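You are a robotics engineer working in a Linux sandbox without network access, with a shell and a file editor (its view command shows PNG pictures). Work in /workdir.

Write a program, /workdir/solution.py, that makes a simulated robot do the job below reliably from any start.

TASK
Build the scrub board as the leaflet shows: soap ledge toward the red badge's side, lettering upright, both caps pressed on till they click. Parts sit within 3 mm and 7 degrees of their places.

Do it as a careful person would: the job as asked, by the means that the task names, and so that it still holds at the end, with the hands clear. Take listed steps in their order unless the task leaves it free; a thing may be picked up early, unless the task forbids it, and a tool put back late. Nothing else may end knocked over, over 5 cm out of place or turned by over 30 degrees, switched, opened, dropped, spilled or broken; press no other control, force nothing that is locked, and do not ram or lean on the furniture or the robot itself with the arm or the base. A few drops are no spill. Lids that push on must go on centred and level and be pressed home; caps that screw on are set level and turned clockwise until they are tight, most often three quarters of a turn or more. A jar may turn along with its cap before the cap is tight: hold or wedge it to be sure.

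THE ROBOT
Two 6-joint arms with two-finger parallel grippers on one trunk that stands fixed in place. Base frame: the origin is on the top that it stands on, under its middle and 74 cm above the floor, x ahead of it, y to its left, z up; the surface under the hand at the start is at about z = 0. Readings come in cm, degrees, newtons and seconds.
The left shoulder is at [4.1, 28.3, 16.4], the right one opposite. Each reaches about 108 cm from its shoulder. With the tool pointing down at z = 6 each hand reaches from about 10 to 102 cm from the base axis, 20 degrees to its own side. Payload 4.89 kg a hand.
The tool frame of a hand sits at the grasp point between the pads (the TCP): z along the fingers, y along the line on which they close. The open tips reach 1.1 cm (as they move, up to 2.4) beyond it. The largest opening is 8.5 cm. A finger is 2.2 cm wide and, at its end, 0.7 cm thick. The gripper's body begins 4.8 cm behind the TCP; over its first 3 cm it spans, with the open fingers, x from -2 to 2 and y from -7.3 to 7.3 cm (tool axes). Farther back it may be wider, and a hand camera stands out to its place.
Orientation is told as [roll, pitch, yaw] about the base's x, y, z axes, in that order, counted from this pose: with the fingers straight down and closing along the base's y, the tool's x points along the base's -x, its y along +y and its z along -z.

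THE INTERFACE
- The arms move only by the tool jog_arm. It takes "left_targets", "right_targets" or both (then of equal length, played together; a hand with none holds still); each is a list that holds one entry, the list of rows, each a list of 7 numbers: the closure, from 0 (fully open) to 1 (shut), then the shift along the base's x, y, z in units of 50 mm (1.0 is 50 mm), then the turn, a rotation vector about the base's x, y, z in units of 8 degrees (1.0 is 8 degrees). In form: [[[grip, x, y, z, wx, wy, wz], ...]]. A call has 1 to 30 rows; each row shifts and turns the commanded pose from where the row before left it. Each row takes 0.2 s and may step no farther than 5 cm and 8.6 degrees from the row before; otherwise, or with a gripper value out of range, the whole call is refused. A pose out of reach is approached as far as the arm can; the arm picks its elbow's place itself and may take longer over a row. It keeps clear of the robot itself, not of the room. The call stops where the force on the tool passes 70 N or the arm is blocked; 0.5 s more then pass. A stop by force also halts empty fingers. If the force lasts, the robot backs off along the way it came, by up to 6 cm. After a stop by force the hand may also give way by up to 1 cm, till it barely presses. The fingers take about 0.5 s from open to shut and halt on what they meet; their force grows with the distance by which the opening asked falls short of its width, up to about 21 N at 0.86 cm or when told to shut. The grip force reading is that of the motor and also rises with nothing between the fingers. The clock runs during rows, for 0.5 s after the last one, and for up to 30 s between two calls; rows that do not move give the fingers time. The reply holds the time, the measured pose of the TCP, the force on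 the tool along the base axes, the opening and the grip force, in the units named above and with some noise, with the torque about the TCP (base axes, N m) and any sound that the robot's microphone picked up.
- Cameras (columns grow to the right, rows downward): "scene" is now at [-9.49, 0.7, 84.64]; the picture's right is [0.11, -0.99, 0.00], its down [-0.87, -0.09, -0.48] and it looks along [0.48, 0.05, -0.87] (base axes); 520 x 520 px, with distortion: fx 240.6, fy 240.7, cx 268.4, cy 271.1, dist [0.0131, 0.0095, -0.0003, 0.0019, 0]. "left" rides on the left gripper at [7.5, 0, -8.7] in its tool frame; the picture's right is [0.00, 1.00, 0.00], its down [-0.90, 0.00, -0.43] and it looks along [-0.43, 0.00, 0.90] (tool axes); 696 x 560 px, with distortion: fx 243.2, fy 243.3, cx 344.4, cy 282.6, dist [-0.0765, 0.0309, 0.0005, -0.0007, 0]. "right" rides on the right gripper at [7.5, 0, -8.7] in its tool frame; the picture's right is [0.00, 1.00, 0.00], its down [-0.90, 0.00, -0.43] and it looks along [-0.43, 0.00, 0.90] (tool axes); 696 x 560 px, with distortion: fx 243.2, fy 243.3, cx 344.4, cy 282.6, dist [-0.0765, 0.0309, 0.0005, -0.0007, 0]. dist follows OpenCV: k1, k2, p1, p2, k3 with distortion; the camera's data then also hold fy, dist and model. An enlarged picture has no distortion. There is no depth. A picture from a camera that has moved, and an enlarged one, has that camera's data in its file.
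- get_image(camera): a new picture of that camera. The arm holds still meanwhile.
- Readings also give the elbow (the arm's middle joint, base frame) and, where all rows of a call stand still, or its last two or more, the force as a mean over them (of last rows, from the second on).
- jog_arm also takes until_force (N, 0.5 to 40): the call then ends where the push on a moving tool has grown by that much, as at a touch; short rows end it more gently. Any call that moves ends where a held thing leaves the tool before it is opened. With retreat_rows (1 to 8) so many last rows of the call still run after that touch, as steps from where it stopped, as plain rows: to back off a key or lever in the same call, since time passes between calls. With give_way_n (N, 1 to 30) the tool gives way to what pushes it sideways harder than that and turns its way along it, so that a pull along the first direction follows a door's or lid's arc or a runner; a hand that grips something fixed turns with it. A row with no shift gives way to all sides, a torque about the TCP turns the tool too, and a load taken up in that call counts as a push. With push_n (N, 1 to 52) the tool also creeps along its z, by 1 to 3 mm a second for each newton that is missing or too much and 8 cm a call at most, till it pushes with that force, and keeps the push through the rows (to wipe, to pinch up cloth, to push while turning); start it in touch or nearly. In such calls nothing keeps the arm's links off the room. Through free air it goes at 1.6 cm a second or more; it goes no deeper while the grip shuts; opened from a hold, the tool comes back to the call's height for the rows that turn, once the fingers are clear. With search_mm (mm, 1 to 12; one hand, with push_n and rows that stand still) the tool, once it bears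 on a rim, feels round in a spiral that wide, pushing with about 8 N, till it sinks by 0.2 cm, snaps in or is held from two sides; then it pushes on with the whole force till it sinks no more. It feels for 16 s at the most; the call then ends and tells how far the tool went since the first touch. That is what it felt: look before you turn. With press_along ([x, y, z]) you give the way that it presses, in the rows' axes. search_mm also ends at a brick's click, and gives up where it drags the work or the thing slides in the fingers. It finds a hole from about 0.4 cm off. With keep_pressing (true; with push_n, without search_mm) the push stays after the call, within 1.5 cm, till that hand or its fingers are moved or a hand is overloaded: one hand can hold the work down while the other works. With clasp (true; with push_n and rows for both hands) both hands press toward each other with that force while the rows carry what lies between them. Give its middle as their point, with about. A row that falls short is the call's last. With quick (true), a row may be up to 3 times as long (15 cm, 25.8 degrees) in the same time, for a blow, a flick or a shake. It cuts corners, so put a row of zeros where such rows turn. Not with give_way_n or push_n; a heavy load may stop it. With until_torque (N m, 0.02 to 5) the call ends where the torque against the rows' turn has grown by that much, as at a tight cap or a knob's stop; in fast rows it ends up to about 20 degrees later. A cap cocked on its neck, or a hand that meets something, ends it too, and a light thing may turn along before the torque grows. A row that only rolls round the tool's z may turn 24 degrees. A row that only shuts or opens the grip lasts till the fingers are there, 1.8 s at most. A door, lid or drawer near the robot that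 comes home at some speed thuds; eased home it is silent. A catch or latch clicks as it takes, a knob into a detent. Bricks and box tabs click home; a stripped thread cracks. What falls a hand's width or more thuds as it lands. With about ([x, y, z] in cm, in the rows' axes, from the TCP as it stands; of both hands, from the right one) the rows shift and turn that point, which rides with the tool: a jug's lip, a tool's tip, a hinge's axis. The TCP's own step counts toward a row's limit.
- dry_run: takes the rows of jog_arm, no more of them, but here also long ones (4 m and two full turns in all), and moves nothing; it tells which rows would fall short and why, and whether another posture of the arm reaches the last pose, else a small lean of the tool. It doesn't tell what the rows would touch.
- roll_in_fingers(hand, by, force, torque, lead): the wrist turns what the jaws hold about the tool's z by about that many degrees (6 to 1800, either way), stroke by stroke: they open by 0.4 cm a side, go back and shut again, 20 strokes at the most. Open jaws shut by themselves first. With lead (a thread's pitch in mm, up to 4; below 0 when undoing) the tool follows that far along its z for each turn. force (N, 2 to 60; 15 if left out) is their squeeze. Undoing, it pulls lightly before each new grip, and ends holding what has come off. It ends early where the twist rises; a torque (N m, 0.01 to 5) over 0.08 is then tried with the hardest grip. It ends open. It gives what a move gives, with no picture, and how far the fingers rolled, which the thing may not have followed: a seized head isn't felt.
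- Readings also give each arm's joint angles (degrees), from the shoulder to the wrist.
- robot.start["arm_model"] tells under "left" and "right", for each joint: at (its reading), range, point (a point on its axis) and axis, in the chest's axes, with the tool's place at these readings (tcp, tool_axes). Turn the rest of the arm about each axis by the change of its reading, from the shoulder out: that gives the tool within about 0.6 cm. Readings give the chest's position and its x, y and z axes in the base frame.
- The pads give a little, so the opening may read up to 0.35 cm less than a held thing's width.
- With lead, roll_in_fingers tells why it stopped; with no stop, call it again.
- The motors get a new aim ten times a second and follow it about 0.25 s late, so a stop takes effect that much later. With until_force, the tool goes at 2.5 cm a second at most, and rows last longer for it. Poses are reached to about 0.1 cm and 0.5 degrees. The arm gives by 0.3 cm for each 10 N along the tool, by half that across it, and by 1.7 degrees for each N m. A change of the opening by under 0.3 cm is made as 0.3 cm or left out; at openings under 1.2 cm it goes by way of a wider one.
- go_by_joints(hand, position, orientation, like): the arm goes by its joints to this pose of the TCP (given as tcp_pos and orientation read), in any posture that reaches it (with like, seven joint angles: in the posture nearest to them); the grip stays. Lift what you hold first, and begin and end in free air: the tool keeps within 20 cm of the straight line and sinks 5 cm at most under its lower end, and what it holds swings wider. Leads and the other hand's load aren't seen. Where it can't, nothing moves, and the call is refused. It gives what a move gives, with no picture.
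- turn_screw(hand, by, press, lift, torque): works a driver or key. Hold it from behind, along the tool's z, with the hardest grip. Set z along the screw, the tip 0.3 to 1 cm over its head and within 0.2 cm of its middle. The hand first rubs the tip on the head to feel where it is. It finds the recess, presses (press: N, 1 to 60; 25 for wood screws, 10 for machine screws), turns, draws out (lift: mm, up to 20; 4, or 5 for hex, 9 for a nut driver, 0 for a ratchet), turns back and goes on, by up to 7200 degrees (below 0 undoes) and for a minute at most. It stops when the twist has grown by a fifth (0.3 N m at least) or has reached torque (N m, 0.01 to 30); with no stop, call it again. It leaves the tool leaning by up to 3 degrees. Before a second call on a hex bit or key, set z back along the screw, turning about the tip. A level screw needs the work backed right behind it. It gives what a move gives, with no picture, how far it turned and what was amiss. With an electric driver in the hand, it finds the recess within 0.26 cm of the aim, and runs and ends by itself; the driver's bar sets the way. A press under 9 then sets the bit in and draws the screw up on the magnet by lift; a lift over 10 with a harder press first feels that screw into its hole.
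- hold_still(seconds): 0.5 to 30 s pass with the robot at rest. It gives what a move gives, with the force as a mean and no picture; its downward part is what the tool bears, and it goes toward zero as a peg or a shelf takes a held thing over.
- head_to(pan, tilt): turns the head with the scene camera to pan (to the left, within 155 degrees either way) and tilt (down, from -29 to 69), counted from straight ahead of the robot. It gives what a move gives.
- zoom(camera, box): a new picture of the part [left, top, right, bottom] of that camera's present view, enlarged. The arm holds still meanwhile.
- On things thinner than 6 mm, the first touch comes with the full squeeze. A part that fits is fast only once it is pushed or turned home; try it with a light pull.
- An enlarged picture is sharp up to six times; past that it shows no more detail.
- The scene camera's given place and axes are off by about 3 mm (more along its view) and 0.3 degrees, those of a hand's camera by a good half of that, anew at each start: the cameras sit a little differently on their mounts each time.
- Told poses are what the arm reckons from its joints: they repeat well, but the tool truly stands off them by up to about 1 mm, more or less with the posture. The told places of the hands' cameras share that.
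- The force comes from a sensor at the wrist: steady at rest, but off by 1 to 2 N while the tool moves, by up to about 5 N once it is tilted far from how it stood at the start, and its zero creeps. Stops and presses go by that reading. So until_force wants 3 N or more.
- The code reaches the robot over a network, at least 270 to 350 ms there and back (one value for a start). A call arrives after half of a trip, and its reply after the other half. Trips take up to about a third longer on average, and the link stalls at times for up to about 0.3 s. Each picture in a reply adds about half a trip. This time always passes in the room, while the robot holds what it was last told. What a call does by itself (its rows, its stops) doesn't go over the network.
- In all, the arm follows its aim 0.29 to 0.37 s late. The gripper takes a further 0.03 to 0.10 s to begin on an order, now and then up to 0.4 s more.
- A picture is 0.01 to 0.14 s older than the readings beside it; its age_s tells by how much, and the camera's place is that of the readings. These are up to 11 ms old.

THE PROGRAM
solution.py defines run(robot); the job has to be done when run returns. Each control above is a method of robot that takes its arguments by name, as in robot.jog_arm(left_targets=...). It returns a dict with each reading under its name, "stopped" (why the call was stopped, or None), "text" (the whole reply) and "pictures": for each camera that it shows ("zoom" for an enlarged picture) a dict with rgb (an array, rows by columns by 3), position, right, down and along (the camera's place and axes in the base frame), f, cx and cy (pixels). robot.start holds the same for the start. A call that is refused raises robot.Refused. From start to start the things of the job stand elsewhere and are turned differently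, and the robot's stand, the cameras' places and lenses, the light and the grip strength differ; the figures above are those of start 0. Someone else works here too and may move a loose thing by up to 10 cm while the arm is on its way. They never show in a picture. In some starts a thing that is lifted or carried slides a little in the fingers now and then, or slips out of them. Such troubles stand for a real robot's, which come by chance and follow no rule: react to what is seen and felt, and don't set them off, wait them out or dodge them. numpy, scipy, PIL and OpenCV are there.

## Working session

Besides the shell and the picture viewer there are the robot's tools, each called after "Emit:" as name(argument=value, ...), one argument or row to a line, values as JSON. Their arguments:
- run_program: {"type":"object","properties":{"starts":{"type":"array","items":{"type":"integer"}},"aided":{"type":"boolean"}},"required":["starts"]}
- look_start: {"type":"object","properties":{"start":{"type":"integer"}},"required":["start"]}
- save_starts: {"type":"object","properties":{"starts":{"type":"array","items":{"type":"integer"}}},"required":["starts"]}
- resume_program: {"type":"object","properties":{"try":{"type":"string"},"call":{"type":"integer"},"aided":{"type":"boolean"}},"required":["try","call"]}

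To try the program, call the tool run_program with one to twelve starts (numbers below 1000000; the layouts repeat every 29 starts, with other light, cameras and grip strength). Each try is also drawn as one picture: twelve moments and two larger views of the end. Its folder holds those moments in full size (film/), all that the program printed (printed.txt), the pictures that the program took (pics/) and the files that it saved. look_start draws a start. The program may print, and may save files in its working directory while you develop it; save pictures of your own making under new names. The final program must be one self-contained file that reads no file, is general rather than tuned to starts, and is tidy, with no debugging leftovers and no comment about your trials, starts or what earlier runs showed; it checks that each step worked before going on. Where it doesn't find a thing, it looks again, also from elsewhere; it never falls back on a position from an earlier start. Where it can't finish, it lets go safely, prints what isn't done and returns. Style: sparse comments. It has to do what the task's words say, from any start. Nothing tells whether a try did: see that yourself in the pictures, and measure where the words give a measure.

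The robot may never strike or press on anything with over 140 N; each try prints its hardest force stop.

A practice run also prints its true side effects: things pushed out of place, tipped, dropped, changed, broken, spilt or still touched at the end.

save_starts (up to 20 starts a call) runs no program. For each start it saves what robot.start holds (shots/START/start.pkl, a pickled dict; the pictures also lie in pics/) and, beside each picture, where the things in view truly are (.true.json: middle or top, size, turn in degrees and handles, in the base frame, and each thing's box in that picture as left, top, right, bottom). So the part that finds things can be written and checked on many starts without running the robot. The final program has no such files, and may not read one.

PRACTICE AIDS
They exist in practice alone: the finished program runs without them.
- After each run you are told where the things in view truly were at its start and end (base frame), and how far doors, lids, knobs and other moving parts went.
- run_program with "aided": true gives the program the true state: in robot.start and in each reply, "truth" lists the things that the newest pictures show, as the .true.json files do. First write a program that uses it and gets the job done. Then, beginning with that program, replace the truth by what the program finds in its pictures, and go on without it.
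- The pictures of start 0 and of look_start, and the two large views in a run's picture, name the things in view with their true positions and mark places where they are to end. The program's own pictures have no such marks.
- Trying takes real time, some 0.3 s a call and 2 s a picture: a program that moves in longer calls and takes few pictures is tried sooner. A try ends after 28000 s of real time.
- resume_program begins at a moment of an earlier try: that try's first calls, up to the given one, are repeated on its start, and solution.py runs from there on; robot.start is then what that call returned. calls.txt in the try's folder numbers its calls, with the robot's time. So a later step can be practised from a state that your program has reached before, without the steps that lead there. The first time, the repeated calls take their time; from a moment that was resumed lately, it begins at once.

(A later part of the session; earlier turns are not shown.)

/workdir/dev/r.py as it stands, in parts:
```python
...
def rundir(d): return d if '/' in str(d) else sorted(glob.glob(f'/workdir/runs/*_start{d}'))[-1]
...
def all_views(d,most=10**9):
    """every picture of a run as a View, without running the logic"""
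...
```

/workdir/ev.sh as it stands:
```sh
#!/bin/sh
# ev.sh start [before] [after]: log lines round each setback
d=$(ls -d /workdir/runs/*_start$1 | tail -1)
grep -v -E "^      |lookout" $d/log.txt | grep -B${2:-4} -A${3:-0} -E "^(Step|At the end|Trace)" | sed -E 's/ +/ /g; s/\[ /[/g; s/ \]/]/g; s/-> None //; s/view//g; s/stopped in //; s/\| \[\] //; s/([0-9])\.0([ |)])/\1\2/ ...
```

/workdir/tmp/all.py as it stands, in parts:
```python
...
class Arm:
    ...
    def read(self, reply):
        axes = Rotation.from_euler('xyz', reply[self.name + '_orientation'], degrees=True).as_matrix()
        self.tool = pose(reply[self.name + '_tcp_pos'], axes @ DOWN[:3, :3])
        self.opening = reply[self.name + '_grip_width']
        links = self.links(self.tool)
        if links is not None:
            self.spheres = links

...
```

```bash
cd /workdir; ls runs/019_start235 | head; ./ev.sh 235 7 0 | head -90
```

```text
calls.txt
film
film.png
log.pkl
log.txt
pics
printed.txt
solution.py
 #30 study_frame [frame 0.77 (37.47 3.39 0.92|89.7 -0.1 0), [0, 1, 2, 3, 4, 5, 6, 7]] frame 0.00 (37.47 3.39 0.92|-90.3 0.1 0)[[0.31 -0.1 -0.2 -0.03 0.02 0.05], [0.25 0.0
 #34 inspect [wood 0.62 (32.05 25.66 2.32|89.6 -0.7 10.9)] -> [wood 0.71 (32.19 25.65 1.93|89.7 -0.1 0), [13, 14]] 
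 #34 survey [] 
 #39 inspect [zinc 0.74 (26.49 -18.82 1.76|89.7 -0.1 0.1)] -> [zinc 0.80 (26.53 -18.79 1.71|89.6 -0.1 -0.3), [15, 16]] 
 #42 t=109 row 7 (right hand): force | z 5.25 F [-0.4, 0.5, 2.3]
Step 1: the grip on the zinc failed.
--
 #102 hold [41] zinc 0.66 (2.27 0.03 2.00|-0.2 -0.4 -180) F 0.79 (37.48 3.40 0.92|-90.3 0 0)
 #106 hold [42, 43] zinc 0.59 (2.27 0.06 1.94|-0.2 -0.8 -180) F 0.78 (37.47 3.39 0.91|-90.3 0 0)
 #109 hold [44, 45] zinc 0.60 (2.38 0.08 1.96|-0.1 -5 -180) F 0.78 (37.47 3.39 0.91|-90.3 0 0)
 #110 lower [left, (0.00 0.00 6.50|180 0 0), 7.50, 18.75] -> True 
 #110 t=258 | ['heard: thud'] | z 16.63 F [0.1, -0.2, 0.5]
 #115 seated? 46 zinc 0.13 (37.55 3.38 7.49|-90.4 0.1 0.2) F 0.76 (37.58 3.39 1.00|-90.4 0.1 0.2) -> False
 #117 seated? 47 zinc 0.06 (37.47 3.38 7.48|-90.4 0.1 -0.1) F 0.76 (37.45 3.39 0.98|-90.3 0.1 -0.1) -> False
Step 2: the zinc is not in its seat.
--
 #293 hold [111, 112] wood 0.70 (2.30 0.06 2.03|0 -0.2 -179.5) F 0.73 (37.47 3.45 0.90|-90.3 0.2 0)
 #294 lower [left, (0.00 0.00 14.50|180 0 0), 0.00, 10.75] -> True 
 #299 seated? 113 wood 0.59 (37.54 3.40 15.52|-90.2 0 -0.3) F 0.70 (37.57 3.42 1.01|-90.3 0.1 0.2) -> True
 #303 inspect [wood 0.68 (42.83 25.61 1.97|90 0 0.2)] -> [wood 0.72 (43.02 25.59 1.87|89.7 0 0), [114, 115]] 
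 #303 plan_drag [wood 0.72 (43.02 25.59 1.87|89.7 0 0)] -> [left, G[(-6.00 0.00 2.97|0 0 180) w1.3 c9.5], 3.30, 9.89, (-3.00 0.00 0.00|0 0 0)] 
 #308 take [left, wood 0.72 (43.02 25.59 1.87|89.7 0 0), G[(-6.00 0.00 2.97|0 0 180) w1.3 c9.5], 3.30, [114, 115]] open 1.33 last 0.74
 #309 t=786 row 6 (left hand): the held thing left the tool | z 5.97 F [0.4, -0.2, 0.8]
Step 7: the wood slipped out.
--
 #394 hold [150, 151] ledge 0.70 (2.37 -1.16 1.97|0.2 0.1 178.7) F 0.78 (37.57 3.31 0.94|-90.4 0.1 0.2)
 #394 t=959 row 10 (right hand): force | z 21.20 F [-0.7, -0.1, 1.0]
 #395 lower [right, (0.00 0.00 18.20|0 0 0), 0.00, 6.75] -> True 
 #400 seated? 152 ledge 0.61 (37.53 3.33 19.14|-90.4 0.1 -1.1) F 0.77 (37.56 3.36 0.94|-90.4 0.1 0.2) -> True
 #405 inspect [panel 0.79 (45.73 29.54 3.11|90.5 -0.1 0.7)] -> [panel 0.68 (45.79 29.56 3.15|90.2 -0.1 0.1), [153, 154]] 
 #410 take [left, panel 0.68 (45.79 29.56 3.15|90.2 -0.1 0.1), G[(2.30 0.00 1.80|180 0 180) w1.2 c0.0], 3.20, [153, 154]] open 1.19 last 0.71
 #411 t=1001 row 9 (left hand): the held thing left the tool | ['heard: thud'] | z 33.53 F [-0.3, 0.1, 1.5]
Step 9: the panel slipped out.
--
 #570 take [left, cap 0.78 (50.57 13.13 2.02|0 -0.2 -0.5), G[(0.49 -0.13 1.88|165 -15 180) w2.2 c1.5], 4.20, [205, 206]] open 2.21 last 0.70
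 #573 hold [208] cap 0.62 (-0.40 0.02 2.38|-180 -2.4 180) F 0.78 (37.45 3.41 0.93|-90.5 0.1 -0.1)
 #577 hold [209, 210] cap 0.65 (-0.35 0.03 2.38|180 2.4 180) F 0.76 (37.41 3.43 0.94|-90.3 0.1 -0.3)
 #577 t=1389 row 14 (left hand): force | z 29.46 F [1.0, -0.1, 1.7]
 #578 lower [left, (-9.17 0.00 26.00|60 0 0), 0.00, 1.95] -> True 
 #583 seated? 211 cap 0.35 (37.83 12.74 26.93|-90.3 -3 -2.5) F 0.66 (37.44 3.45 0.94|-89.9 0.1 -0.3) -> False
 #585 seated? 212 cap 0.30 (37.56 12.55 26.92|-90.3 -2.6 -0.3) F 0.70 (37.38 3.36 0.94|-90.3 0.1 -0.2) -> False
Step 12: the cap is not in its seat.
 #621 seated? 229 cap 0.31 (37.85 12.77 26.95|-90.4 -0.3 2.2) F 0.63 (37.46 3.42 0.94|-90.6 0.1 -0.1) -> False
 #623 seated? 230 cap 0.29 (37.48 12.54 26.92|-90.4 -2.5 -0.4) F 0.67 (37.47 3.36 0.94|-90.2 0.1 0.1) -> False
 #623 survey [] 
Step 12: no cap can be picked up.
 #659 seated? 247 cap 0.37 (37.85 12.69 26.95|-90.3 -0.8 0.6) F 0.66 (37.43 3.40 0.94|-91 0.1 0) -> False
 #661 seated? 248 cap 0.30 (37.54 12.51 26.91|-90.3 -3 -0.3) F 0.70 (37.37 3.40 0.94|-91.1 0.1 0.1) -> False
 #661 survey [] 
Step 12: no cap can be picked up.
```

```bash
cd /workdir; cat dev/r.py dev/v.py dev/calls.py dev/ed.py; ls dev tmp | head -100
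```

```text
# replay of a recorded run: B=replay('runs/010_start17', upto=call)
exec(open('/workdir/dev/v.py').read())
exec(open('/workdir/src/z_dev.py').read())
KEEP=True
class EndOfTape(BaseException): pass
class Tape:
    class Refused(Exception): pass
    def __init__(s,d,upto):
        s.tape=pickle.load(open(d+'/log.pkl','rb')); s.upto=upto; s.i=0
        s.files=[f for f in sorted(glob.glob(d+'/pics/*.png')) if not os.path.basename(f).startswith('000')]
        s.files.sort(key=lambda f:int(os.path.basename(f).split('_')[0]))
        s.start=s.tape[0][2]; s.k=0
        for c,p in s.start['pictures'].items(): p['rgb']=cv2.imread(f'{d}/pics/000_{c}.png')[...,::-1].copy()
    def __getattr__(s,name):
        def f(**k):
            s.i+=1
            if s.i>=min(len(s.tape),s.upto+1): raise EndOfTape()
            n,a,r=s.tape[s.i]
            if n!=name: print('diverged at',s.i,n,name); raise EndOfTape()
            for c,p in r['pictures'].items(): p['rgb']=cv2.imread(s.files[s.k])[...,::-1].copy(); s.k+=1
            return r
        return f
def rundir(d): return d if '/' in str(d) else sorted(glob.glob(f'/workdir/runs/*_start{d}'))[-1]
def replay(d,upto=10**9,quiet=True):
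    import io,contextlib
    LOG.clear(); VIEWS.clear(); LINES.clear()
    B=Builder(Recorder(Tape(rundir(d),upto)))
    try:
        with contextlib.redirect_stdout(io.StringIO() if quiet else sys.stdout): B.build()
    except EndOfTape: pass
    return B
def all_views(d,most=10**9):
    """every picture of a run as a View, without running the logic"""
    t=Tape(rundir(d),10**9); R=Room(t.start); out=[]
    for i,(n,a,r) in enumerate(t.tape[1:],1):
        if len(out)>=most: break
        for arm in R.arms:
            if arm.name+'_tcp_pos' in r: arm.read(r)
        for c,p in r['pictures'].items():
            p['rgb']=cv2.imread(t.files[t.k])[...,::-1].copy(); t.k+=1
            
            if a['camera']=='scene': continue
            arm=R.arms[a['camera']=='right']; v=R.view(arm,arm.tool,p); v.call=i; v.n=len(out); out.append(v)
    for arm in R.arms: arm.grey=table_colour([v for v in out[:8] if v.arm is arm])
    return R,out
import pickle,glob,time,sys,json,os
src=''.join(open(f).read() for f in sorted(glob.glob('/workdir/src/[a-x]_*.py')))
open('/workdir/tmp/all.py','w').write(src)
exec(compile(src,'/workdir/tmp/all.py','exec'))
np.set_printoptions(precision=2,suppress=True,linewidth=170)
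from mont import mont
def overlay(v,things,scale=1,others=(),crop=None):
    im=cv2.resize(v.rgb,None,fx=scale,fy=scale,interpolation=cv2.INTER_CUBIC) if scale!=1 else v.rgb.copy()
    allp=[]
    for t in things:
        bl=v.blockers; v.blockers=[b for b in bl if b.kind!=t.kind]
        e=visible_edges(t,v,[o for o in (*others,*things) if o is not t]); v.blockers=bl
        if not len(e): continue
        P=(v.project(apply(t.T,e[:,:3]))+0.5)*scale-0.5; allp.append(P)
        for p in P: cv2.circle(im,tuple(np.round(p*16).astype(int)),int(16*1.0),(0,255,255) if v.rgb[int(p[1]/scale),int(p[0]/scale)].mean()<130 else (255,0,255),-1,cv2.LINE_AA,4)
    if crop and allp:
        P=np.vstack(allp); a=np.maximum(P.min(0)-crop,0).astype(int); b=(P.max(0)+crop).astype(int); im=im[a[1]:b[1],a[0]:b[0]]
    return np.ascontiguousarray(im)
def show(T): return '(%.2f %.2f %.2f) ypr %s'%(*T[:3,3],Rotation.from_matrix(T[:3,:3]).as_euler('ZYX',degrees=True).round(1))
KIND={'scrub board frame':'frame','scrub board leaflet':'leaflet','scrubber parts board':'board','dowel cap':'cap','wooden slat':'wood','zinc slat':'zinc','soap ledge':'ledge','head panel':'panel','crown rail':'rail'}
def truth_of(start,extra=()):
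    th={}
    for s in (start%29,start%29+29):
        for f in glob.glob(f'/workdir/shots/{s}/pics/000_*.true.json'):
            for t in json.load(open(f))['things']: th[(t['name'],tuple(t['centre']))]=t
    for t in extra:
        if not any(k[0]==t['name'] and np.linalg.norm(np.subtract(k[1],t['centre']))<0.5 for k in th): th[(t['name'],tuple(t['centre']))]=t
    out=[]
    for t in th.values():
        if t['name'] in KIND and not any(o['name']==t['name'] and np.linalg.norm(np.subtract(o['centre'],t['centre']))<0.5 for o in out): out.append(dict(t,kind=KIND[t['name']]))
    return out
def true_room(s):
    st=pickle.load(open(f'/workdir/shots/{s%29}/start.pkl','rb')); R=Room(st); tr=truth_of(s,json.load(open(f'/workdir/tmp/truth{s%29}.json')) if os.path.exists(f'/workdir/tmp/truth{s%29}.json') else ())
    one=lambda k:next((t for t in tr if t['kind']==k),None)
    f=one('frame'); b=one('board') or dict(centre=apply(flat(*one('ledge')['centre'],one('ledge')['yaw']),[-22.2,-8.3,0]),yaw=one('ledge')['yaw']); l=one('leaflet')
    R.board=Thing('board',flat(*b['centre'][:2],0,b['yaw']))
    T=flat(*f['centre'][:2],0,f['yaw']); a,c=floor_height(R.board,apply(T,[[-8.8,0,0],[8.8,0,0]]))
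    R.frame=Thing('frame',at_height(T,(a+c)/2)@turn(Y,math.degrees((a-c)/17.6)),frame_shape(0))
    lc=(*l['centre'][:2],l['yaw']) if l else (b['centre'][0]+27,b['centre'][1]-31,-90)
    R.leaflet=Thing('leaflet',flat(lc[0],lc[1],0.45,lc[2])@shift(0,-9.65,0)@turn(X,-30))
    for t in tr:
        if t['kind']=='cap': R.loose.append(Thing('cap',flat(*t['centre'],t['yaw'])@turn(X,t['tilt'])))
        elif t['kind'] in LIES: R.loose.append(resting(t['kind'],*t['centre'][:2],t['yaw'],90 if t['tilt']>60 else 0,R.board))
    for a in R.arms: a.tool=a.aim=a.home; a.spheres=a.links(a.home)
    return R
def topview(R,extra=(),S=7):
    im=np.full((int(75*S),int(100*S),3),235,np.uint8)
    px=lambda P:np.column_stack([(52-P[:,1])*S,(68-P[:,0])*S]).astype(np.int32)
    col=dict(board=(220,190,140),frame=(150,110,40),zinc=(130,130,140),wood=(110,60,30),ledge=(40,70,200),panel=(255,255,255),rail=(240,230,160),cap=(220,20,20),leaflet=(200,200,255),fixtures=(90,90,90),hand=(0,160,0))
    for t in [R.board,R.fixtures,*R.things(),*extra]:
        for b in t.shape.boxes:
            if t.kind=='fixtures' and b[0,2]>50: continue
            h=cv2.convexHull(px(apply(t.T,grid(*b.T))))
            if t.kind!='hand': cv2.fillConvexPoly(im,h,col[t.kind])
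            cv2.polylines(im,[h],True,(0,0,0) if t.kind!='hand' else col['hand'],1)
    for a in R.arms: cv2.circle(im,tuple(px(a.base[None])[0]),int(6.4*S),(60,60,60),-1)
    return im
import pickle,sys,glob,numpy as np
d=sys.argv[1]; d=d if '/' in d else sorted(glob.glob(f'/workdir/runs/*_start{d}'))[-1]
np.set_printoptions(suppress=True)
L=pickle.load(open(d+'/log.pkl','rb'))
for i in range(int(sys.argv[2]),min(len(L),int(sys.argv[3])+1)):
    n,k,r=L[i]; h='left' if 'left_targets' in k or k.get('camera')=='left' else 'right'
    rows=np.array(k.get(h+'_targets',[[[0]*7]])[0])
    print(i,n[:3],h[0],len(rows),'g%.2f'%rows[-1,0],(rows[:,1:4].sum(0)*5).round(2),(rows[:,4:].sum(0)*8).round(1),{a:b for a,b in k.items() if 'targets' not in a and a not in('camera','box')} or '','->',r.get(h+'_tcp_pos'),r.get(h+'_orientation'),'F',r.get(h+'_contact_force'),'w',r.get(h+'_grip_width'),r['stopped'] or '')
if len(sys.argv)>4: print(L[int(sys.argv[4])][2]['text'])
def sub(f,a,b,n=1):
    f='/workdir/src/'+f; s=open(f).read(); assert s.count(a)>=1,(f,a); open(f,'w').write(s.replace(a,b) if n==0 else s.replace(a,b,n))
def cut(f,a,b,new):
    f='/workdir/src/'+f; s=open(f).read(); i=s.index(a); j=s.index(b,i+1) if b else len(s); open(f,'w').write(s[:i]+new+s[j:])
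dev:
bench.py
calls.py
capb.py
capset.py
ed.py
holds.py
lib0.py
r.py
v.py

tmp:
a.png
all.py
b.png
bounds.pkl
c.png
caps.pkl
capv.pkl
d.png
e1.py
g1.py
g2.py
g3.py
g4.py
o.png
o1.pkl
o1.py
o1.txt
o2.py
o2.txt
o3.py
p1.py
p2.py
p3.py
p4.py
p5.py
p6.py
p7.py
probes.pkl
prof
q.py
q2.py
q3.py
s1.py
s100.png
s101.png
s2.py
s3.py
s4.py
seat.pkl
src_old
t1.py
t2.py
t3.py
t4.py
t5.py
t6.py
truth13.json
truth14.json
truth15.json
truth16.json
truth17.json
truth18.json
truth19.json
truth20.json
truth21.json
truth22.json
truth23.json
truth24.json
var.png
```

```bash
cd /workdir; python3 dev/calls.py 235 39 44; python3 dev/calls.py 235 100 112;  python3 dev/calls.py 235 568 582
```

```text
39 jog r 16 g0.61 [-18.29  -2.89 -23.84] [ 0.  -0.3 44.7]  -> [26.5, -16.5, 9.68] [-0.3, -0.1, 89.8] F [-0.2, 0.4, 0.3] w 3.33 
40 get r 1 g0.00 [0 0 0] [0 0 0]  -> None None F None w None 
41 jog r 3 g0.61 [-0.03 -0.01 -2.49] [ 0.1 -0.6 -0.1]  -> [26.48, -16.48, 7.19] [-0.7, -0.4, 89.8] F [-0.2, 0.3, 0.5] w 3.33 
42 jog r 9 g0.61 [ 0.05  0.01 -3.5 ] [-0. -0. -0.] {'until_force': 5} -> [26.56, -16.49, 5.25] [-0.8, -0.3, 89.8] F [-0.4, 0.5, 2.3] w 3.37 stopped in row 7 (right hand): the force on the tool changed by as much as was asked; the commanded pose now lies on the row's line, as far along as the tool got
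43 jog r 1 g0.61 [-0.   -0.    0.25] [0. 0. 0.]  -> [26.52, -16.48, 5.49] [-0.7, -0.4, 89.8] F [-0.2, 0.3, -0.1] w 3.37 
44 jog r 3 g0.61 [0. 0. 0.] [0. 0. 0.]  -> [26.52, -16.48, 5.48] [-0.7, -0.4, 89.8] F [-0.3, 0.3, 0.1] w 3.37 
100 jog l 7 g1.00 [ -5.1  -22.21   0.  ] [-0.1  1.5 -0. ]  -> [32.44, 1.08, 33.44] [-0.1, 0.1, -90.1] F [0.2, 0.3, 0.1] w 1.29 
101 get l 1 g0.00 [0 0 0] [0 0 0]  -> None None F None w None 
102 jog l 3 g1.00 [ 4.96  0.02 -5.02] [ 0.4 -0.1 -0.3]  -> [37.41, 1.1, 28.51] [0.0, 0.5, -90.5] F [0.2, -0.3, -0.4] w 1.29 
103 jog r 12 g0.00 [-9.09 31.32  0.02] [ 0.  -0.1 -0.1]  -> [28.95, -13.59, 33.51] [0.0, 0.2, 0.1] F [0.1, -0.5, -0.1] w 8.53 
104 get l 1 g0.00 [0 0 0] [0 0 0]  -> None None F None w None 
105 zoo r 1 g0.00 [0 0 0] [0 0 0]  -> None None F None w None 
106 jog l 18 g1.00 [-0.03 -0.02 -2.31] [ 0.3 -0.   0. ] {'until_force': 9} -> [37.39, 1.09, 26.18] [0.2, 0.7, -90.4] F [0.0, -0.6, 0.0] w 1.29 
107 get l 1 g0.00 [0 0 0] [0 0 0]  -> None None F None w None 
108 zoo r 1 g0.00 [0 0 0] [0 0 0]  -> None None F None w None 
109 jog l 20 g1.00 [-0.01 -0.24 -9.51] [ 4.2 -0.   0.1] {'until_force': 4} -> [37.39, 0.89, 16.63] [0.1, 4.9, -90.4] F [-0.7, 0.2, 1.0] w 1.29 
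110 jog l 3 g0.66 [0. 0. 0.] [0. 0. 0.]  -> [37.39, 0.88, 16.63] [0.1, 4.9, -90.4] F [0.1, -0.2, 0.5] w 2.92 
111 jog l 7 g0.66 [ 0.   -0.01 12.91] [0. 0. 0.]  -> [37.34, 0.95, 29.39] [0.2, 4.9, -90.4] F [0.3, -0.6, -0.3] w 2.92 
112 jog r 12 g0.00 [  9.05 -31.37  -0.  ] [ 0.  -0.1 -0.1]  -> [38.03, -44.99, 33.5] [-0.1, 0.1, 0.1] F [-0.2, 0.4, -0.1] w 8.53 
568 jog l 9 g0.51 [-0.85  0.21 -3.39] [-0.  0. -0.] {'until_force': 5} -> [51.07, 12.97, 3.79] [-0.2, 14.7, -15.0] F [-0.1, -0.6, 1.7] w 4.22 
569 jog l 3 g1.00 [0. 0. 0.] [0. 0. 0.]  -> [51.07, 12.97, 3.8] [-0.2, 14.6, -15.0] F [-0.3, -0.7, 2.0] w 2.21 
570 jog l 12 g1.00 [ 0.    0.   29.59] [0. 0. 0.]  -> [51.07, 12.93, 33.47] [-0.2, 14.7, -15.0] F [-0.2, -0.1, 0.9] w 2.21 
571 jog l 4 g1.00 [-7.98 -0.6   0.  ] [ 0.5  0.5 -0.3]  -> [43.07, 12.34, 33.49] [0.1, 15.0, -15.4] F [-0.1, 0.1, 1.7] w 2.21 
572 get l 1 g0.00 [0 0 0] [0 0 0]  -> None None F None w None 
573 jog l 3 g1.00 [-5.89  0.39 -1.94] [ -6.8 -15.9 -15. ]  -> [37.17, 12.76, 31.51] [0.1, -2.2, -30.5] F [-0.1, 0.5, 0.6] w 2.21 
574 jog r 19 g0.46 [-7.72 38.62 -0.02] [  0.1  -0.2 135.1]  -> [30.29, -6.36, 33.52] [0.1, 0.3, 135.1] F [0.4, 0.0, -0.6] w 4.59 
575 get l 1 g0.00 [0 0 0] [0 0 0]  -> None None F None w None 
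576 zoo r 1 g0.00 [0 0 0] [0 0 0]  -> None None F None w None 
577 jog l 14 g1.00 [ 0.19 -0.14 -2.18] [2.4 4.3 0.2] {'until_force': 4} -> [37.48, 12.51, 29.46] [0.1, 2.8, -30.5] F [1.0, -0.1, 1.7] w 2.21 stopped in row 14 (left hand): the force on the tool changed by as much as was asked; the commanded pose now lies on the row's line, as far along as the tool got
578 jog l 3 g0.55 [0. 0. 0.] [0. 0. 0.]  -> [37.4, 12.6, 29.43] [0.1, 2.8, -30.5] F [-0.4, 0.4, 1.5] w 3.81 
579 jog l 2 g0.55 [ 0.01 -0.01  3.34] [0. 0. 0.]  -> [37.41, 12.59, 32.85] [0.1, 2.8, -30.5] F [-0.4, 0.5, 0.7] w 3.81 
580 jog r 19 g0.46 [  7.71 -38.61  -0.01] [   0.2   -0.1 -135. ]  -> [38.02, -44.94, 33.46] [0.3, 0.1, 0.1] F [0.4, 0.8, -0.5] w 4.59 
581 jog l 10 g0.55 [-13.94  -7.37   0.7 ] [ -2.7  -1.6 -59.5]  -> [23.47, 5.22, 33.52] [-0.2, -0.1, -89.8] F [-0.2, 0.4, 1.1] w 3.81 
582 zoo l 1 g0.00 [0 0 0] [0 0 0]  -> None None F None w None 
```

```bash
cd /workdir; cat > tmp/v1.py <<'EOF'
import sys
exec(open('/workdir/dev/r.py').read())
R,V=all_views(sys.argv[1],max(map(int,sys.argv[2:]))+1)
ims=[V[int(i)].rgb for i in sys.argv[2:]]
W=3 if len(ims)>4 else 2
ims=[cv2.resize(i,(696,560)) for i in ims]
while len(ims)%W: ims.append(ims[0]*0)
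im=np.vstack([np.hstack(ims[i:i+W]) for i in range(0,len(ims),W)])
cv2.imwrite('/workdir/tmp/a.png',im[...,::-1])
EOF
python3 tmp/v1.py 235 42 43 44 45
```

```text
(no output)
```

View /workdir/tmp/a.png

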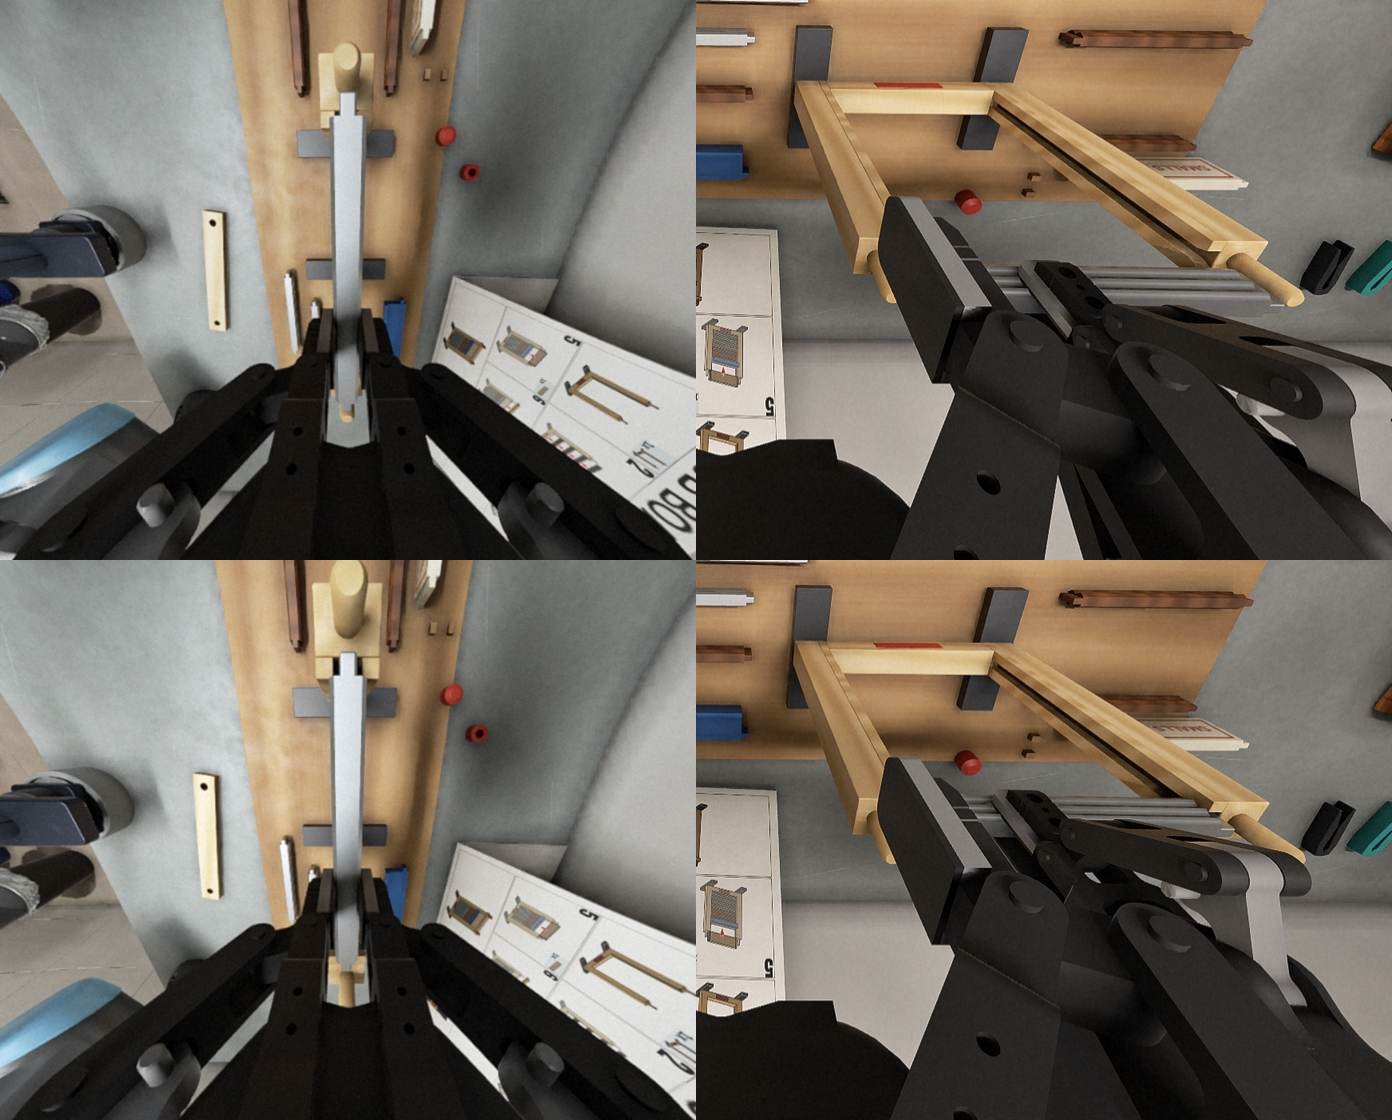

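```bash
cd /workdir; grep -v "^      " runs/019_start235/log.txt | sed -n 5,45p | sed -E 's/ +/ /g; s/view//g' | cut -c1-190
```

```text
 #42 t=109 stopped in row 7 (right hand): force | [] | z 5.25 F [-0.4, 0.5, 2.3]
Step 1: the grip on the zinc failed.
 #84 seated? 34 zinc 0.49 (37.46 3.39 5.37|-90.3 0.1 2.2) F 0.78 (37.58 3.39 0.99|-90.3 0.1 0.2) -> False
 #86 seated? 35 zinc 0.47 (37.55 3.38 5.32|-90.3 0.1 -0.5) F 0.80 (37.45 3.39 0.94|-90.3 0.1 -0.1) -> True
 #88 seated? 36 zinc 0.33 (37.64 3.41 7.49|-90.3 0.1 -0.7) F 0.78 (37.59 3.42 0.98|-90.4 0.1 0.2) -> False
 #90 seated? 37 zinc 0.27 (37.39 3.40 7.49|-90.3 0.1 0.7) F 0.82 (37.46 3.42 0.98|-90.2 0.1 -0.1) -> False
 #90 survey [] -> None 
 #94 inspect [zinc 0.72 (37.55 25.60 1.80|89.7 -0.0 0.3)] -> [zinc 0.67 (37.63 25.62 1.99|89.7 0.0 -0.4), [38, 39]] 
 #99 take [left, zinc 0.67 (37.63 25.62 1.99|89.7 0.0 -0.4), G[(-2.30 0.00 1.95|-0.0 0.0 180.0) w1.3 c0.0], 3.30, [38, 39]] -> None open 1.29 last 0.66
 #102 hold [41] zinc 0.66 (2.27 0.03 2.00|-0.2 -0.4 -180.0) F 0.79 (37.48 3.40 0.92|-90.3 0.0 0.0)
 #103 lookout [left, (37.41 1.10 28.48|89.5 -0.5 180.0), [0, 0, 6.50]] -> (28.97 -13.66 33.50|180.0 0.0 180.0) 
 #106 hold [42, 43] zinc 0.59 (2.27 0.06 1.94|-0.2 -0.8 -180.0) F 0.78 (37.47 3.39 0.91|-90.3 0.0 0.0)
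 #109 hold [44, 45] zinc 0.60 (2.38 0.08 1.96|-0.1 -5.0 -180.0) F 0.78 (37.47 3.39 0.91|-90.3 0.0 0.0)
 #110 lower [left, (0.00 0.00 6.50|180.0 0.0 0.0), 7.50, 18.75] -> True 
 #110 t=258 | ['heard: thud'] | z 16.63 F [0.1, -0.2, 0.5]
 #115 seated? 46 zinc 0.13 (37.55 3.38 7.49|-90.4 0.1 0.2) F 0.76 (37.58 3.39 1.00|-90.4 0.1 0.2) -> False
 #117 seated? 47 zinc 0.06 (37.47 3.38 7.48|-90.4 0.1 -0.1) F 0.76 (37.45 3.39 0.98|-90.3 0.1 -0.1) -> False
Step 2: the zinc is not in its seat.
 #153 seated? 64 zinc 0.16 (37.51 3.41 7.40|-90.4 0.1 -0.2) F 0.75 (37.57 3.42 0.93|-90.3 0.1 0.2) -> False
 #155 seated? 65 zinc 0.06 (37.47 3.40 7.54|-90.4 0.1 -0.0) F 0.79 (37.44 3.42 1.04|-90.3 0.1 -0.0) -> False
 #155 survey [] -> None 
 #160 inspect [zinc 0.70 (28.19 -13.67 1.77|89.0 -0.0 0.1)] -> [zinc 0.72 (28.20 -13.70 1.75|89.0 -0.0 -0.5), [66, 67]] 
 #165 take [right, zinc 0.72 (28.20 -13.70 1.75|89.0 -0.0 -0.5), G[(2.30 0.00 1.95|180.0 0.0 180.0) w1.3 c0.0], 2.60, [66, 67]] -> None open 1.29 last 0.64
 #168 hold [69] zinc 0.67 (2.34 -0.01 1.81|179.9 -0.9 -179.9) F 0.71 (37.53 3.32 0.89|-90.5 0.1 0.1)
 #169 lookout [right, (37.50 5.59 28.30|-90.5 0.9 -179.7), [0, 0, 6.50]] -> (27.32 18.98 33.50|180.0 0.0 180.0) 
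 #172 hold [70, 71] zinc 0.63 (2.34 0.01 1.92|179.9 -0.3 179.9) F 0.75 (37.56 3.33 0.89|-90.5 0.1 0.2)
 #175 hold [72, 73] zinc 0.67 (2.33 0.02 1.82|-179.9 -0.8 179.7) F 0.75 (37.56 3.33 0.89|-90.5 0.1 0.2)
 #176 lower [right, (0.00 0.00 6.50|180.0 0.0 0.0), 7.50, 18.75] -> True 
 #181 seated? 74 zinc 0.65 (37.45 3.35 7.48|-90.3 0.1 1.8) F 0.77 (37.49 3.36 0.95|-90.4 0.2 0.2) -> True
 #185 inspect [zinc 0.68 (32.14 -18.86 1.81|89.6 -0.0 0.1)] -> [zinc 0.72 (32.12 -18.84 1.77|89.7 -0.0 -0.6), [75, 76]] 
 #190 take [right, zinc 0.72 (32.12 -18.84 1.77|89.7 -0.0 -0.6), G[(2.30 0.00 1.95|180.0 0.0 180.0) w1.3 c0.0], 3.30, [75, 76]] -> None open 1.29 last 0.66
 #193 hold [78] zinc 0.72 (2.40 0.00 1.77|179.8 -0.7 -179.8) F 0.76 (37.53 3.32 0.89|-90.5 0.1 0.2)
 #194 lookout [right, (37.50 5.64 28.24|-90.8 0.9 -179.7), [0, 0, 8.50]] -> (27.30 18.98 33.50|180.0 0.0 180.0) 
 #197 hold [79, 80] zinc 0.62 (2.39 0.01 1.84|-179.9 -0.0 -179.9) F 0.78 (37.54 3.33 0.90|-90.4 0.1 0.2)
 #200 hold [81, 82] zinc 0.68 (2.40 0.02 1.78|-179.9 -0.8 -180.0) F 0.78 (37.54 3.33 0.90|-90.4 0.1 0.2)
 #201 lower [right, (0.00 0.00 8.50|180.0 0.0 0.0), 5.40, 16.75] -> True 
 #206 seated? 83 zinc 0.59 (37.45 3.34 9.45|-90.6 0.1 -0.9) F 0.77 (37.50 3.36 0.96|-90.3 0.1 0.2) -> True
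 #211 inspect [zinc 0.73 (13.42 28.56 0.96|8.2 -0.0 -0.3)] -> [zinc 0.65 (13.46 28.60 0.80|8.2 -0.4 0.2), [84, 85]] 
 #211 plan_drag [zinc 0.65 (13.46 28.60 0.80|8.2 -0.4 0.2)] -> [left, G[(6.17 0.00 2.04|180.0 -42.0 180.0) w1.3 c9.0], 3.30, 9.01, (3.00 -6.00 0.00|0.0 0.0 0.0)] 
 #216 take [left, zinc 0.65 (13.46 28.60 0.80|8.2 -0.4 0.2), G[(6.17 0.00 2.04|180.0 -42.0 180.0) w1.3 c9.0], 3.30, [84, 85]] -> None open 1.29 last 0.67
 #218 t=550 stopped in row 3 (left hand): force | [] | z 3.72 F [-0.1, -0.6, 0.7]
```

```bash
cd /workdir; cat > tmp/v1.py <<'EOF'
import sys
exec(open('/workdir/dev/r.py').read())
want=list(map(int,sys.argv[2:]))
d=rundir(sys.argv[1])
files=[f for f in glob.glob(d+'/pics/*.png') if not os.path.basename(f).startswith('000')]
files.sort(key=lambda f:int(os.path.basename(f).split('_')[0]))
ims=[cv2.imread(files[i]) for i in want]
W=3 if len(ims)>4 else 2
S=(580,466) if W==3 else (696,560)
ims=[cv2.resize(i,S) for i in ims]
while len(ims)%W: ims.append(ims[0]*0)
im=np.vstack([np.hstack(ims[i:i+W]) for i in range(0,len(ims),W)])
cv2.imwrite('/workdir/tmp/a.png',im)
EOF
python3 tmp/v1.py 235 207 208 209 210 211 212
```

```text
(no output)
```

View /workdir/tmp/a.png

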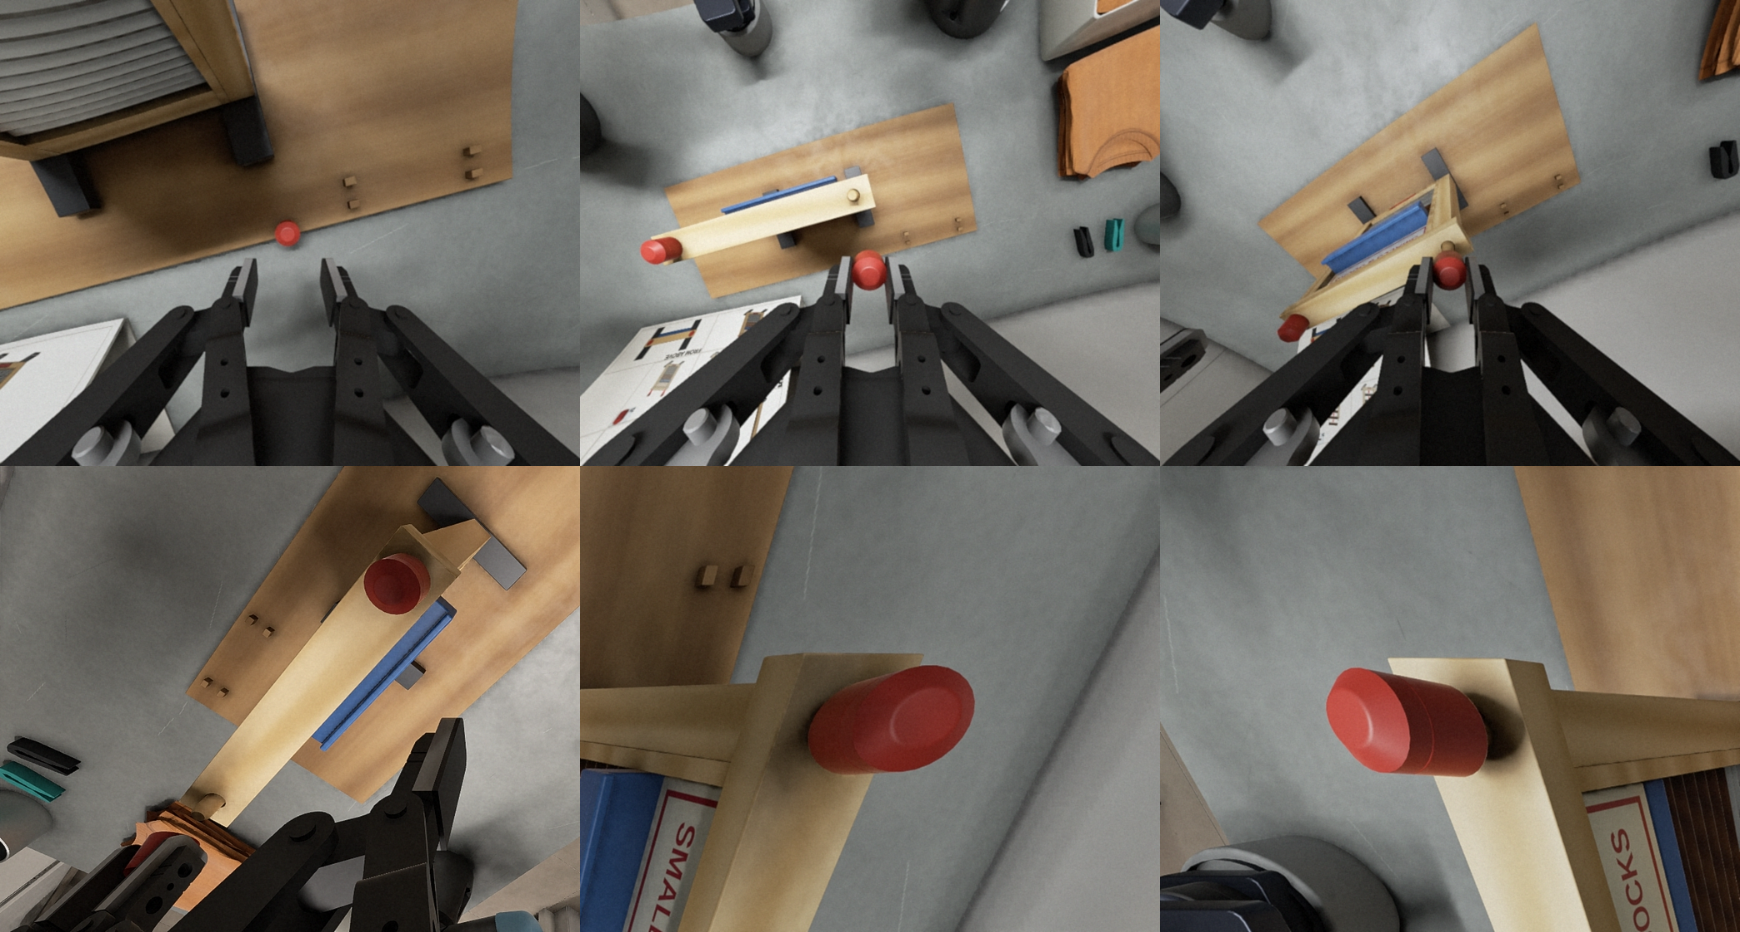

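```bash
cd /workdir; ./ev.sh 244 16 0 | head -60; echo; grep -E "^Step|^      (wood|zinc)|survey|inspect \[wood|plan_drag" runs/019_start256/log.txt | sed -E 's/ +/ /g; s/view//g' | cut -c1-150 | tail -42
```

```text
 #30 study_frame [frame 0.78 (36.19 4.28 0.91|89.3 0.1 0), [0, 1, 2, 3, 4, 5, 6, 7]] frame 0.00 (36.19 4.28 0.91|-90.7 -0.1 0)[[-0.1 0.07 -0.03 -0.06 -0.08 0.13], [0.11 0
 #34 inspect [wood 0.62 (33.12 24.84 1.74|85.2 0 0)] -> [wood 0.73 (33.20 24.81 1.91|85.3 -0.1 0), [13, 14]] 
 #38 inspect [rail 0.57 (18.24 1.55 1.28|3.2 -3.3 -0.1)] -> [rail 0.69 (17.16 1.48 1.24|3.3 -3.1 -0.4), [15, 16]] 
 #38 survey [] 
 #43 inspect [zinc 0.74 (30.69 -17.89 1.75|89.3 0 0.3)] -> [zinc 0.73 (30.78 -17.85 1.90|89.3 0 -0.2), [17, 18]] 
 #48 take [right, zinc 0.73 (30.78 -17.85 1.90|89.3 0 -0.2), G[(2.30 0.00 1.95|180 0 180) w1.3 c0.0], 3.30, [17, 18]] open 1.32 last 0.61
 #48 t=126 row 5 (right hand): the held thing left the tool | z 14.11 F [0.3, 0.2, 0.1]
Step 1: the zinc slipped out.
--
 #222 hold [82] wood 0.67 (1.56 -0.01 3.40|0.1 -29.4 179.9) F 0.75 (36.23 4.29 0.84|-90.8 0 0.1)
 #226 hold [83] wood 0.68 (1.56 -0.04 3.59|-0.8 -29.1 -179.7) F 0.63 (36.21 4.29 0.85|-90.8 0 0)
 #229 hold [85] wood 0.68 (1.68 -0.08 3.71|-1 -30.6 -179.5) F 0.63 (36.21 4.29 0.85|-90.8 0 0)
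 #229 t=556 row 4 (left hand): force | z 25.62 F [-2.5, 0.5, -4.1]
 #230 t=557 row 3 (left hand): force | z 25.48 F [-2.6, 0.1, -4.6]
 #231 lower [left, (0.00 0.00 12.50|180 0 0), 6.30, 12.75] -> False 
 #235 hold [87] wood 0.62 (2.08 -0.07 4.05|-0.8 -30 -179.4) F 0.65 (36.22 4.30 0.87|-90.8 0 0.1)
 #235 t=566 row 18 (left hand): force | z 27.73 F [-0.4, 0.6, -0.9]
 #236 lower [left, (0.00 0.00 12.50|180 0 0), 7.20, 12.75] -> False 
 #240 hold [89] wood 0.66 (1.79 -0.04 3.92|-0.4 -34.4 -179.2) F 0.64 (36.21 4.30 0.88|-90.7 0 0.1)
 #240 t=573 row 14 (left hand): force | z 27.71 F [0.0, 0.2, -1.0]
 #241 lower [left, (0.00 0.00 12.50|180 0 0), 7.80, 12.75] -> False 
 #243 plan_set_down [left] -> (59.05 28.69 3.23|-90.7 -34.4 179.3) 
 #245 t=591 row 9 (left hand): force | z 3.53 F [0.5, 0.0, 1.3]
 #253 inspect [wood 0.00 (58.99 25.03 1.36|-91.1 -0.4 0)] -> [wood 0.75 (58.87 24.93 1.00|-91.4 -0.1 -0.2), [91, 92]] 
 #259 take [left, wood 0.75 (58.87 24.93 1.00|-91.4 -0.1 -0.2), G[(2.30 0.00 1.95|180 0 180) w1.3 c0.0], 3.30, [91, 92]] open 1.32 last 0.73
Step 5: the frame is no longer where it was.

 #31 survey [] -> None 
 wood 0.74 (17.64 20.52 1.70|0.8 -5.7 -0.2)
 wood 0.72 (42.57 31.55 1.91|128.9 0.1 0.2)
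 wood 0.62 (33.78 7.90 1.53|90.1 -0.4 95.7)
 zinc 0.75 (21.31 -14.23 1.86|90.2 0.0 -0.2)
 zinc 0.71 (15.64 27.41 1.60|14.3 -4.7 -0.1)
 zinc 0.70 (32.11 30.18 1.82|90.0 -0.0 0.1)
 zinc 0.70 (26.89 -14.23 1.80|89.9 0.0 0.0)
Step 2: the zinc is no longer where it was.
 #107 inspect [wood 0.44 (17.65 20.54 1.78|1.2 -5.8 -0.1)] -> [None, [43, 44]] 
 #107 survey [] -> None 
 wood 0.75 (42.54 31.55 1.90|128.9 0.0 0.1)
 wood 0.62 (32.36 -14.25 1.99|90.0 0.0 0.1)
 zinc 0.73 (22.74 -7.49 1.79|89.3 0.0 0.3)
 zinc 0.70 (32.14 30.20 1.79|90.1 -0.0 -0.1)
 zinc 0.67 (15.64 27.36 1.59|14.3 -4.7 -0.4)
 #163 plan_drag [zinc 0.65 (15.68 27.37 1.63|14.2 -4.7 -0.2)] -> [left, G[(6.17 0.00 2.04|180.0 -42.0 180.0) w1.3 c9.0], 3.30, 9.03, (6.00 -3.00 0.00|
 #205 inspect [wood 0.75 (42.54 31.55 1.90|128.9 0.0 0.1)] -> [wood 0.73 (42.66 31.62 1.86|129.1 0.1 -0.0), [75, 76]] 
 #231 inspect [wood 0.62 (32.36 -14.25 1.99|90.0 0.0 0.1)] -> [wood 0.73 (32.51 -14.21 1.78|90.0 0.1 -0.4), [84, 85]] 
Step 7: no wood can be picked up.
 #295 inspect [wood 0.33 (33.87 9.55 1.94|90.0 -0.0 0.1)] -> [None, [111, 112]] 
 #299 inspect [wood 0.25 (17.64 20.53 1.80|0.9 -5.7 -0.1)] -> [None, [113, 114]] 
 #299 survey [] -> None 
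Step 7: no wood can be picked up.
 #341 inspect [wood 0.61 (17.62 20.42 1.74|0.2 -5.7 -0.1)] -> [None, [133, 134]] 
 #341 survey [] -> None 
Step 7: no wood can be picked up.
 #383 inspect [wood 0.26 (17.66 20.52 1.78|0.9 -5.7 -0.1)] -> [None, [153, 154]] 
 #383 survey [] -> None 
Step 7: no wood can be picked up.
 #421 survey [] -> None 
 wood 0.63 (17.61 20.46 1.69|0.4 -5.7 -0.0)
 #425 inspect [wood 0.63 (17.61 20.46 1.69|0.4 -5.7 -0.0)] -> [None, [173, 174]] 
Step 7: the wood is not where it was.
 #467 inspect [wood 0.47 (33.86 8.28 1.97|90.0 -0.0 0.1)] -> [None, [193, 194]] 
 #467 survey [] -> None 
Step 7: no wood can be picked up.
```

```bash
cd /workdir; python3 tmp/v1.py 256 43 44 133 134; cp tmp/a.png tmp/b.png; python3 tmp/v1.py 244 81 82 83 84 85 86 89 93 94
```

```text
(no output)
```

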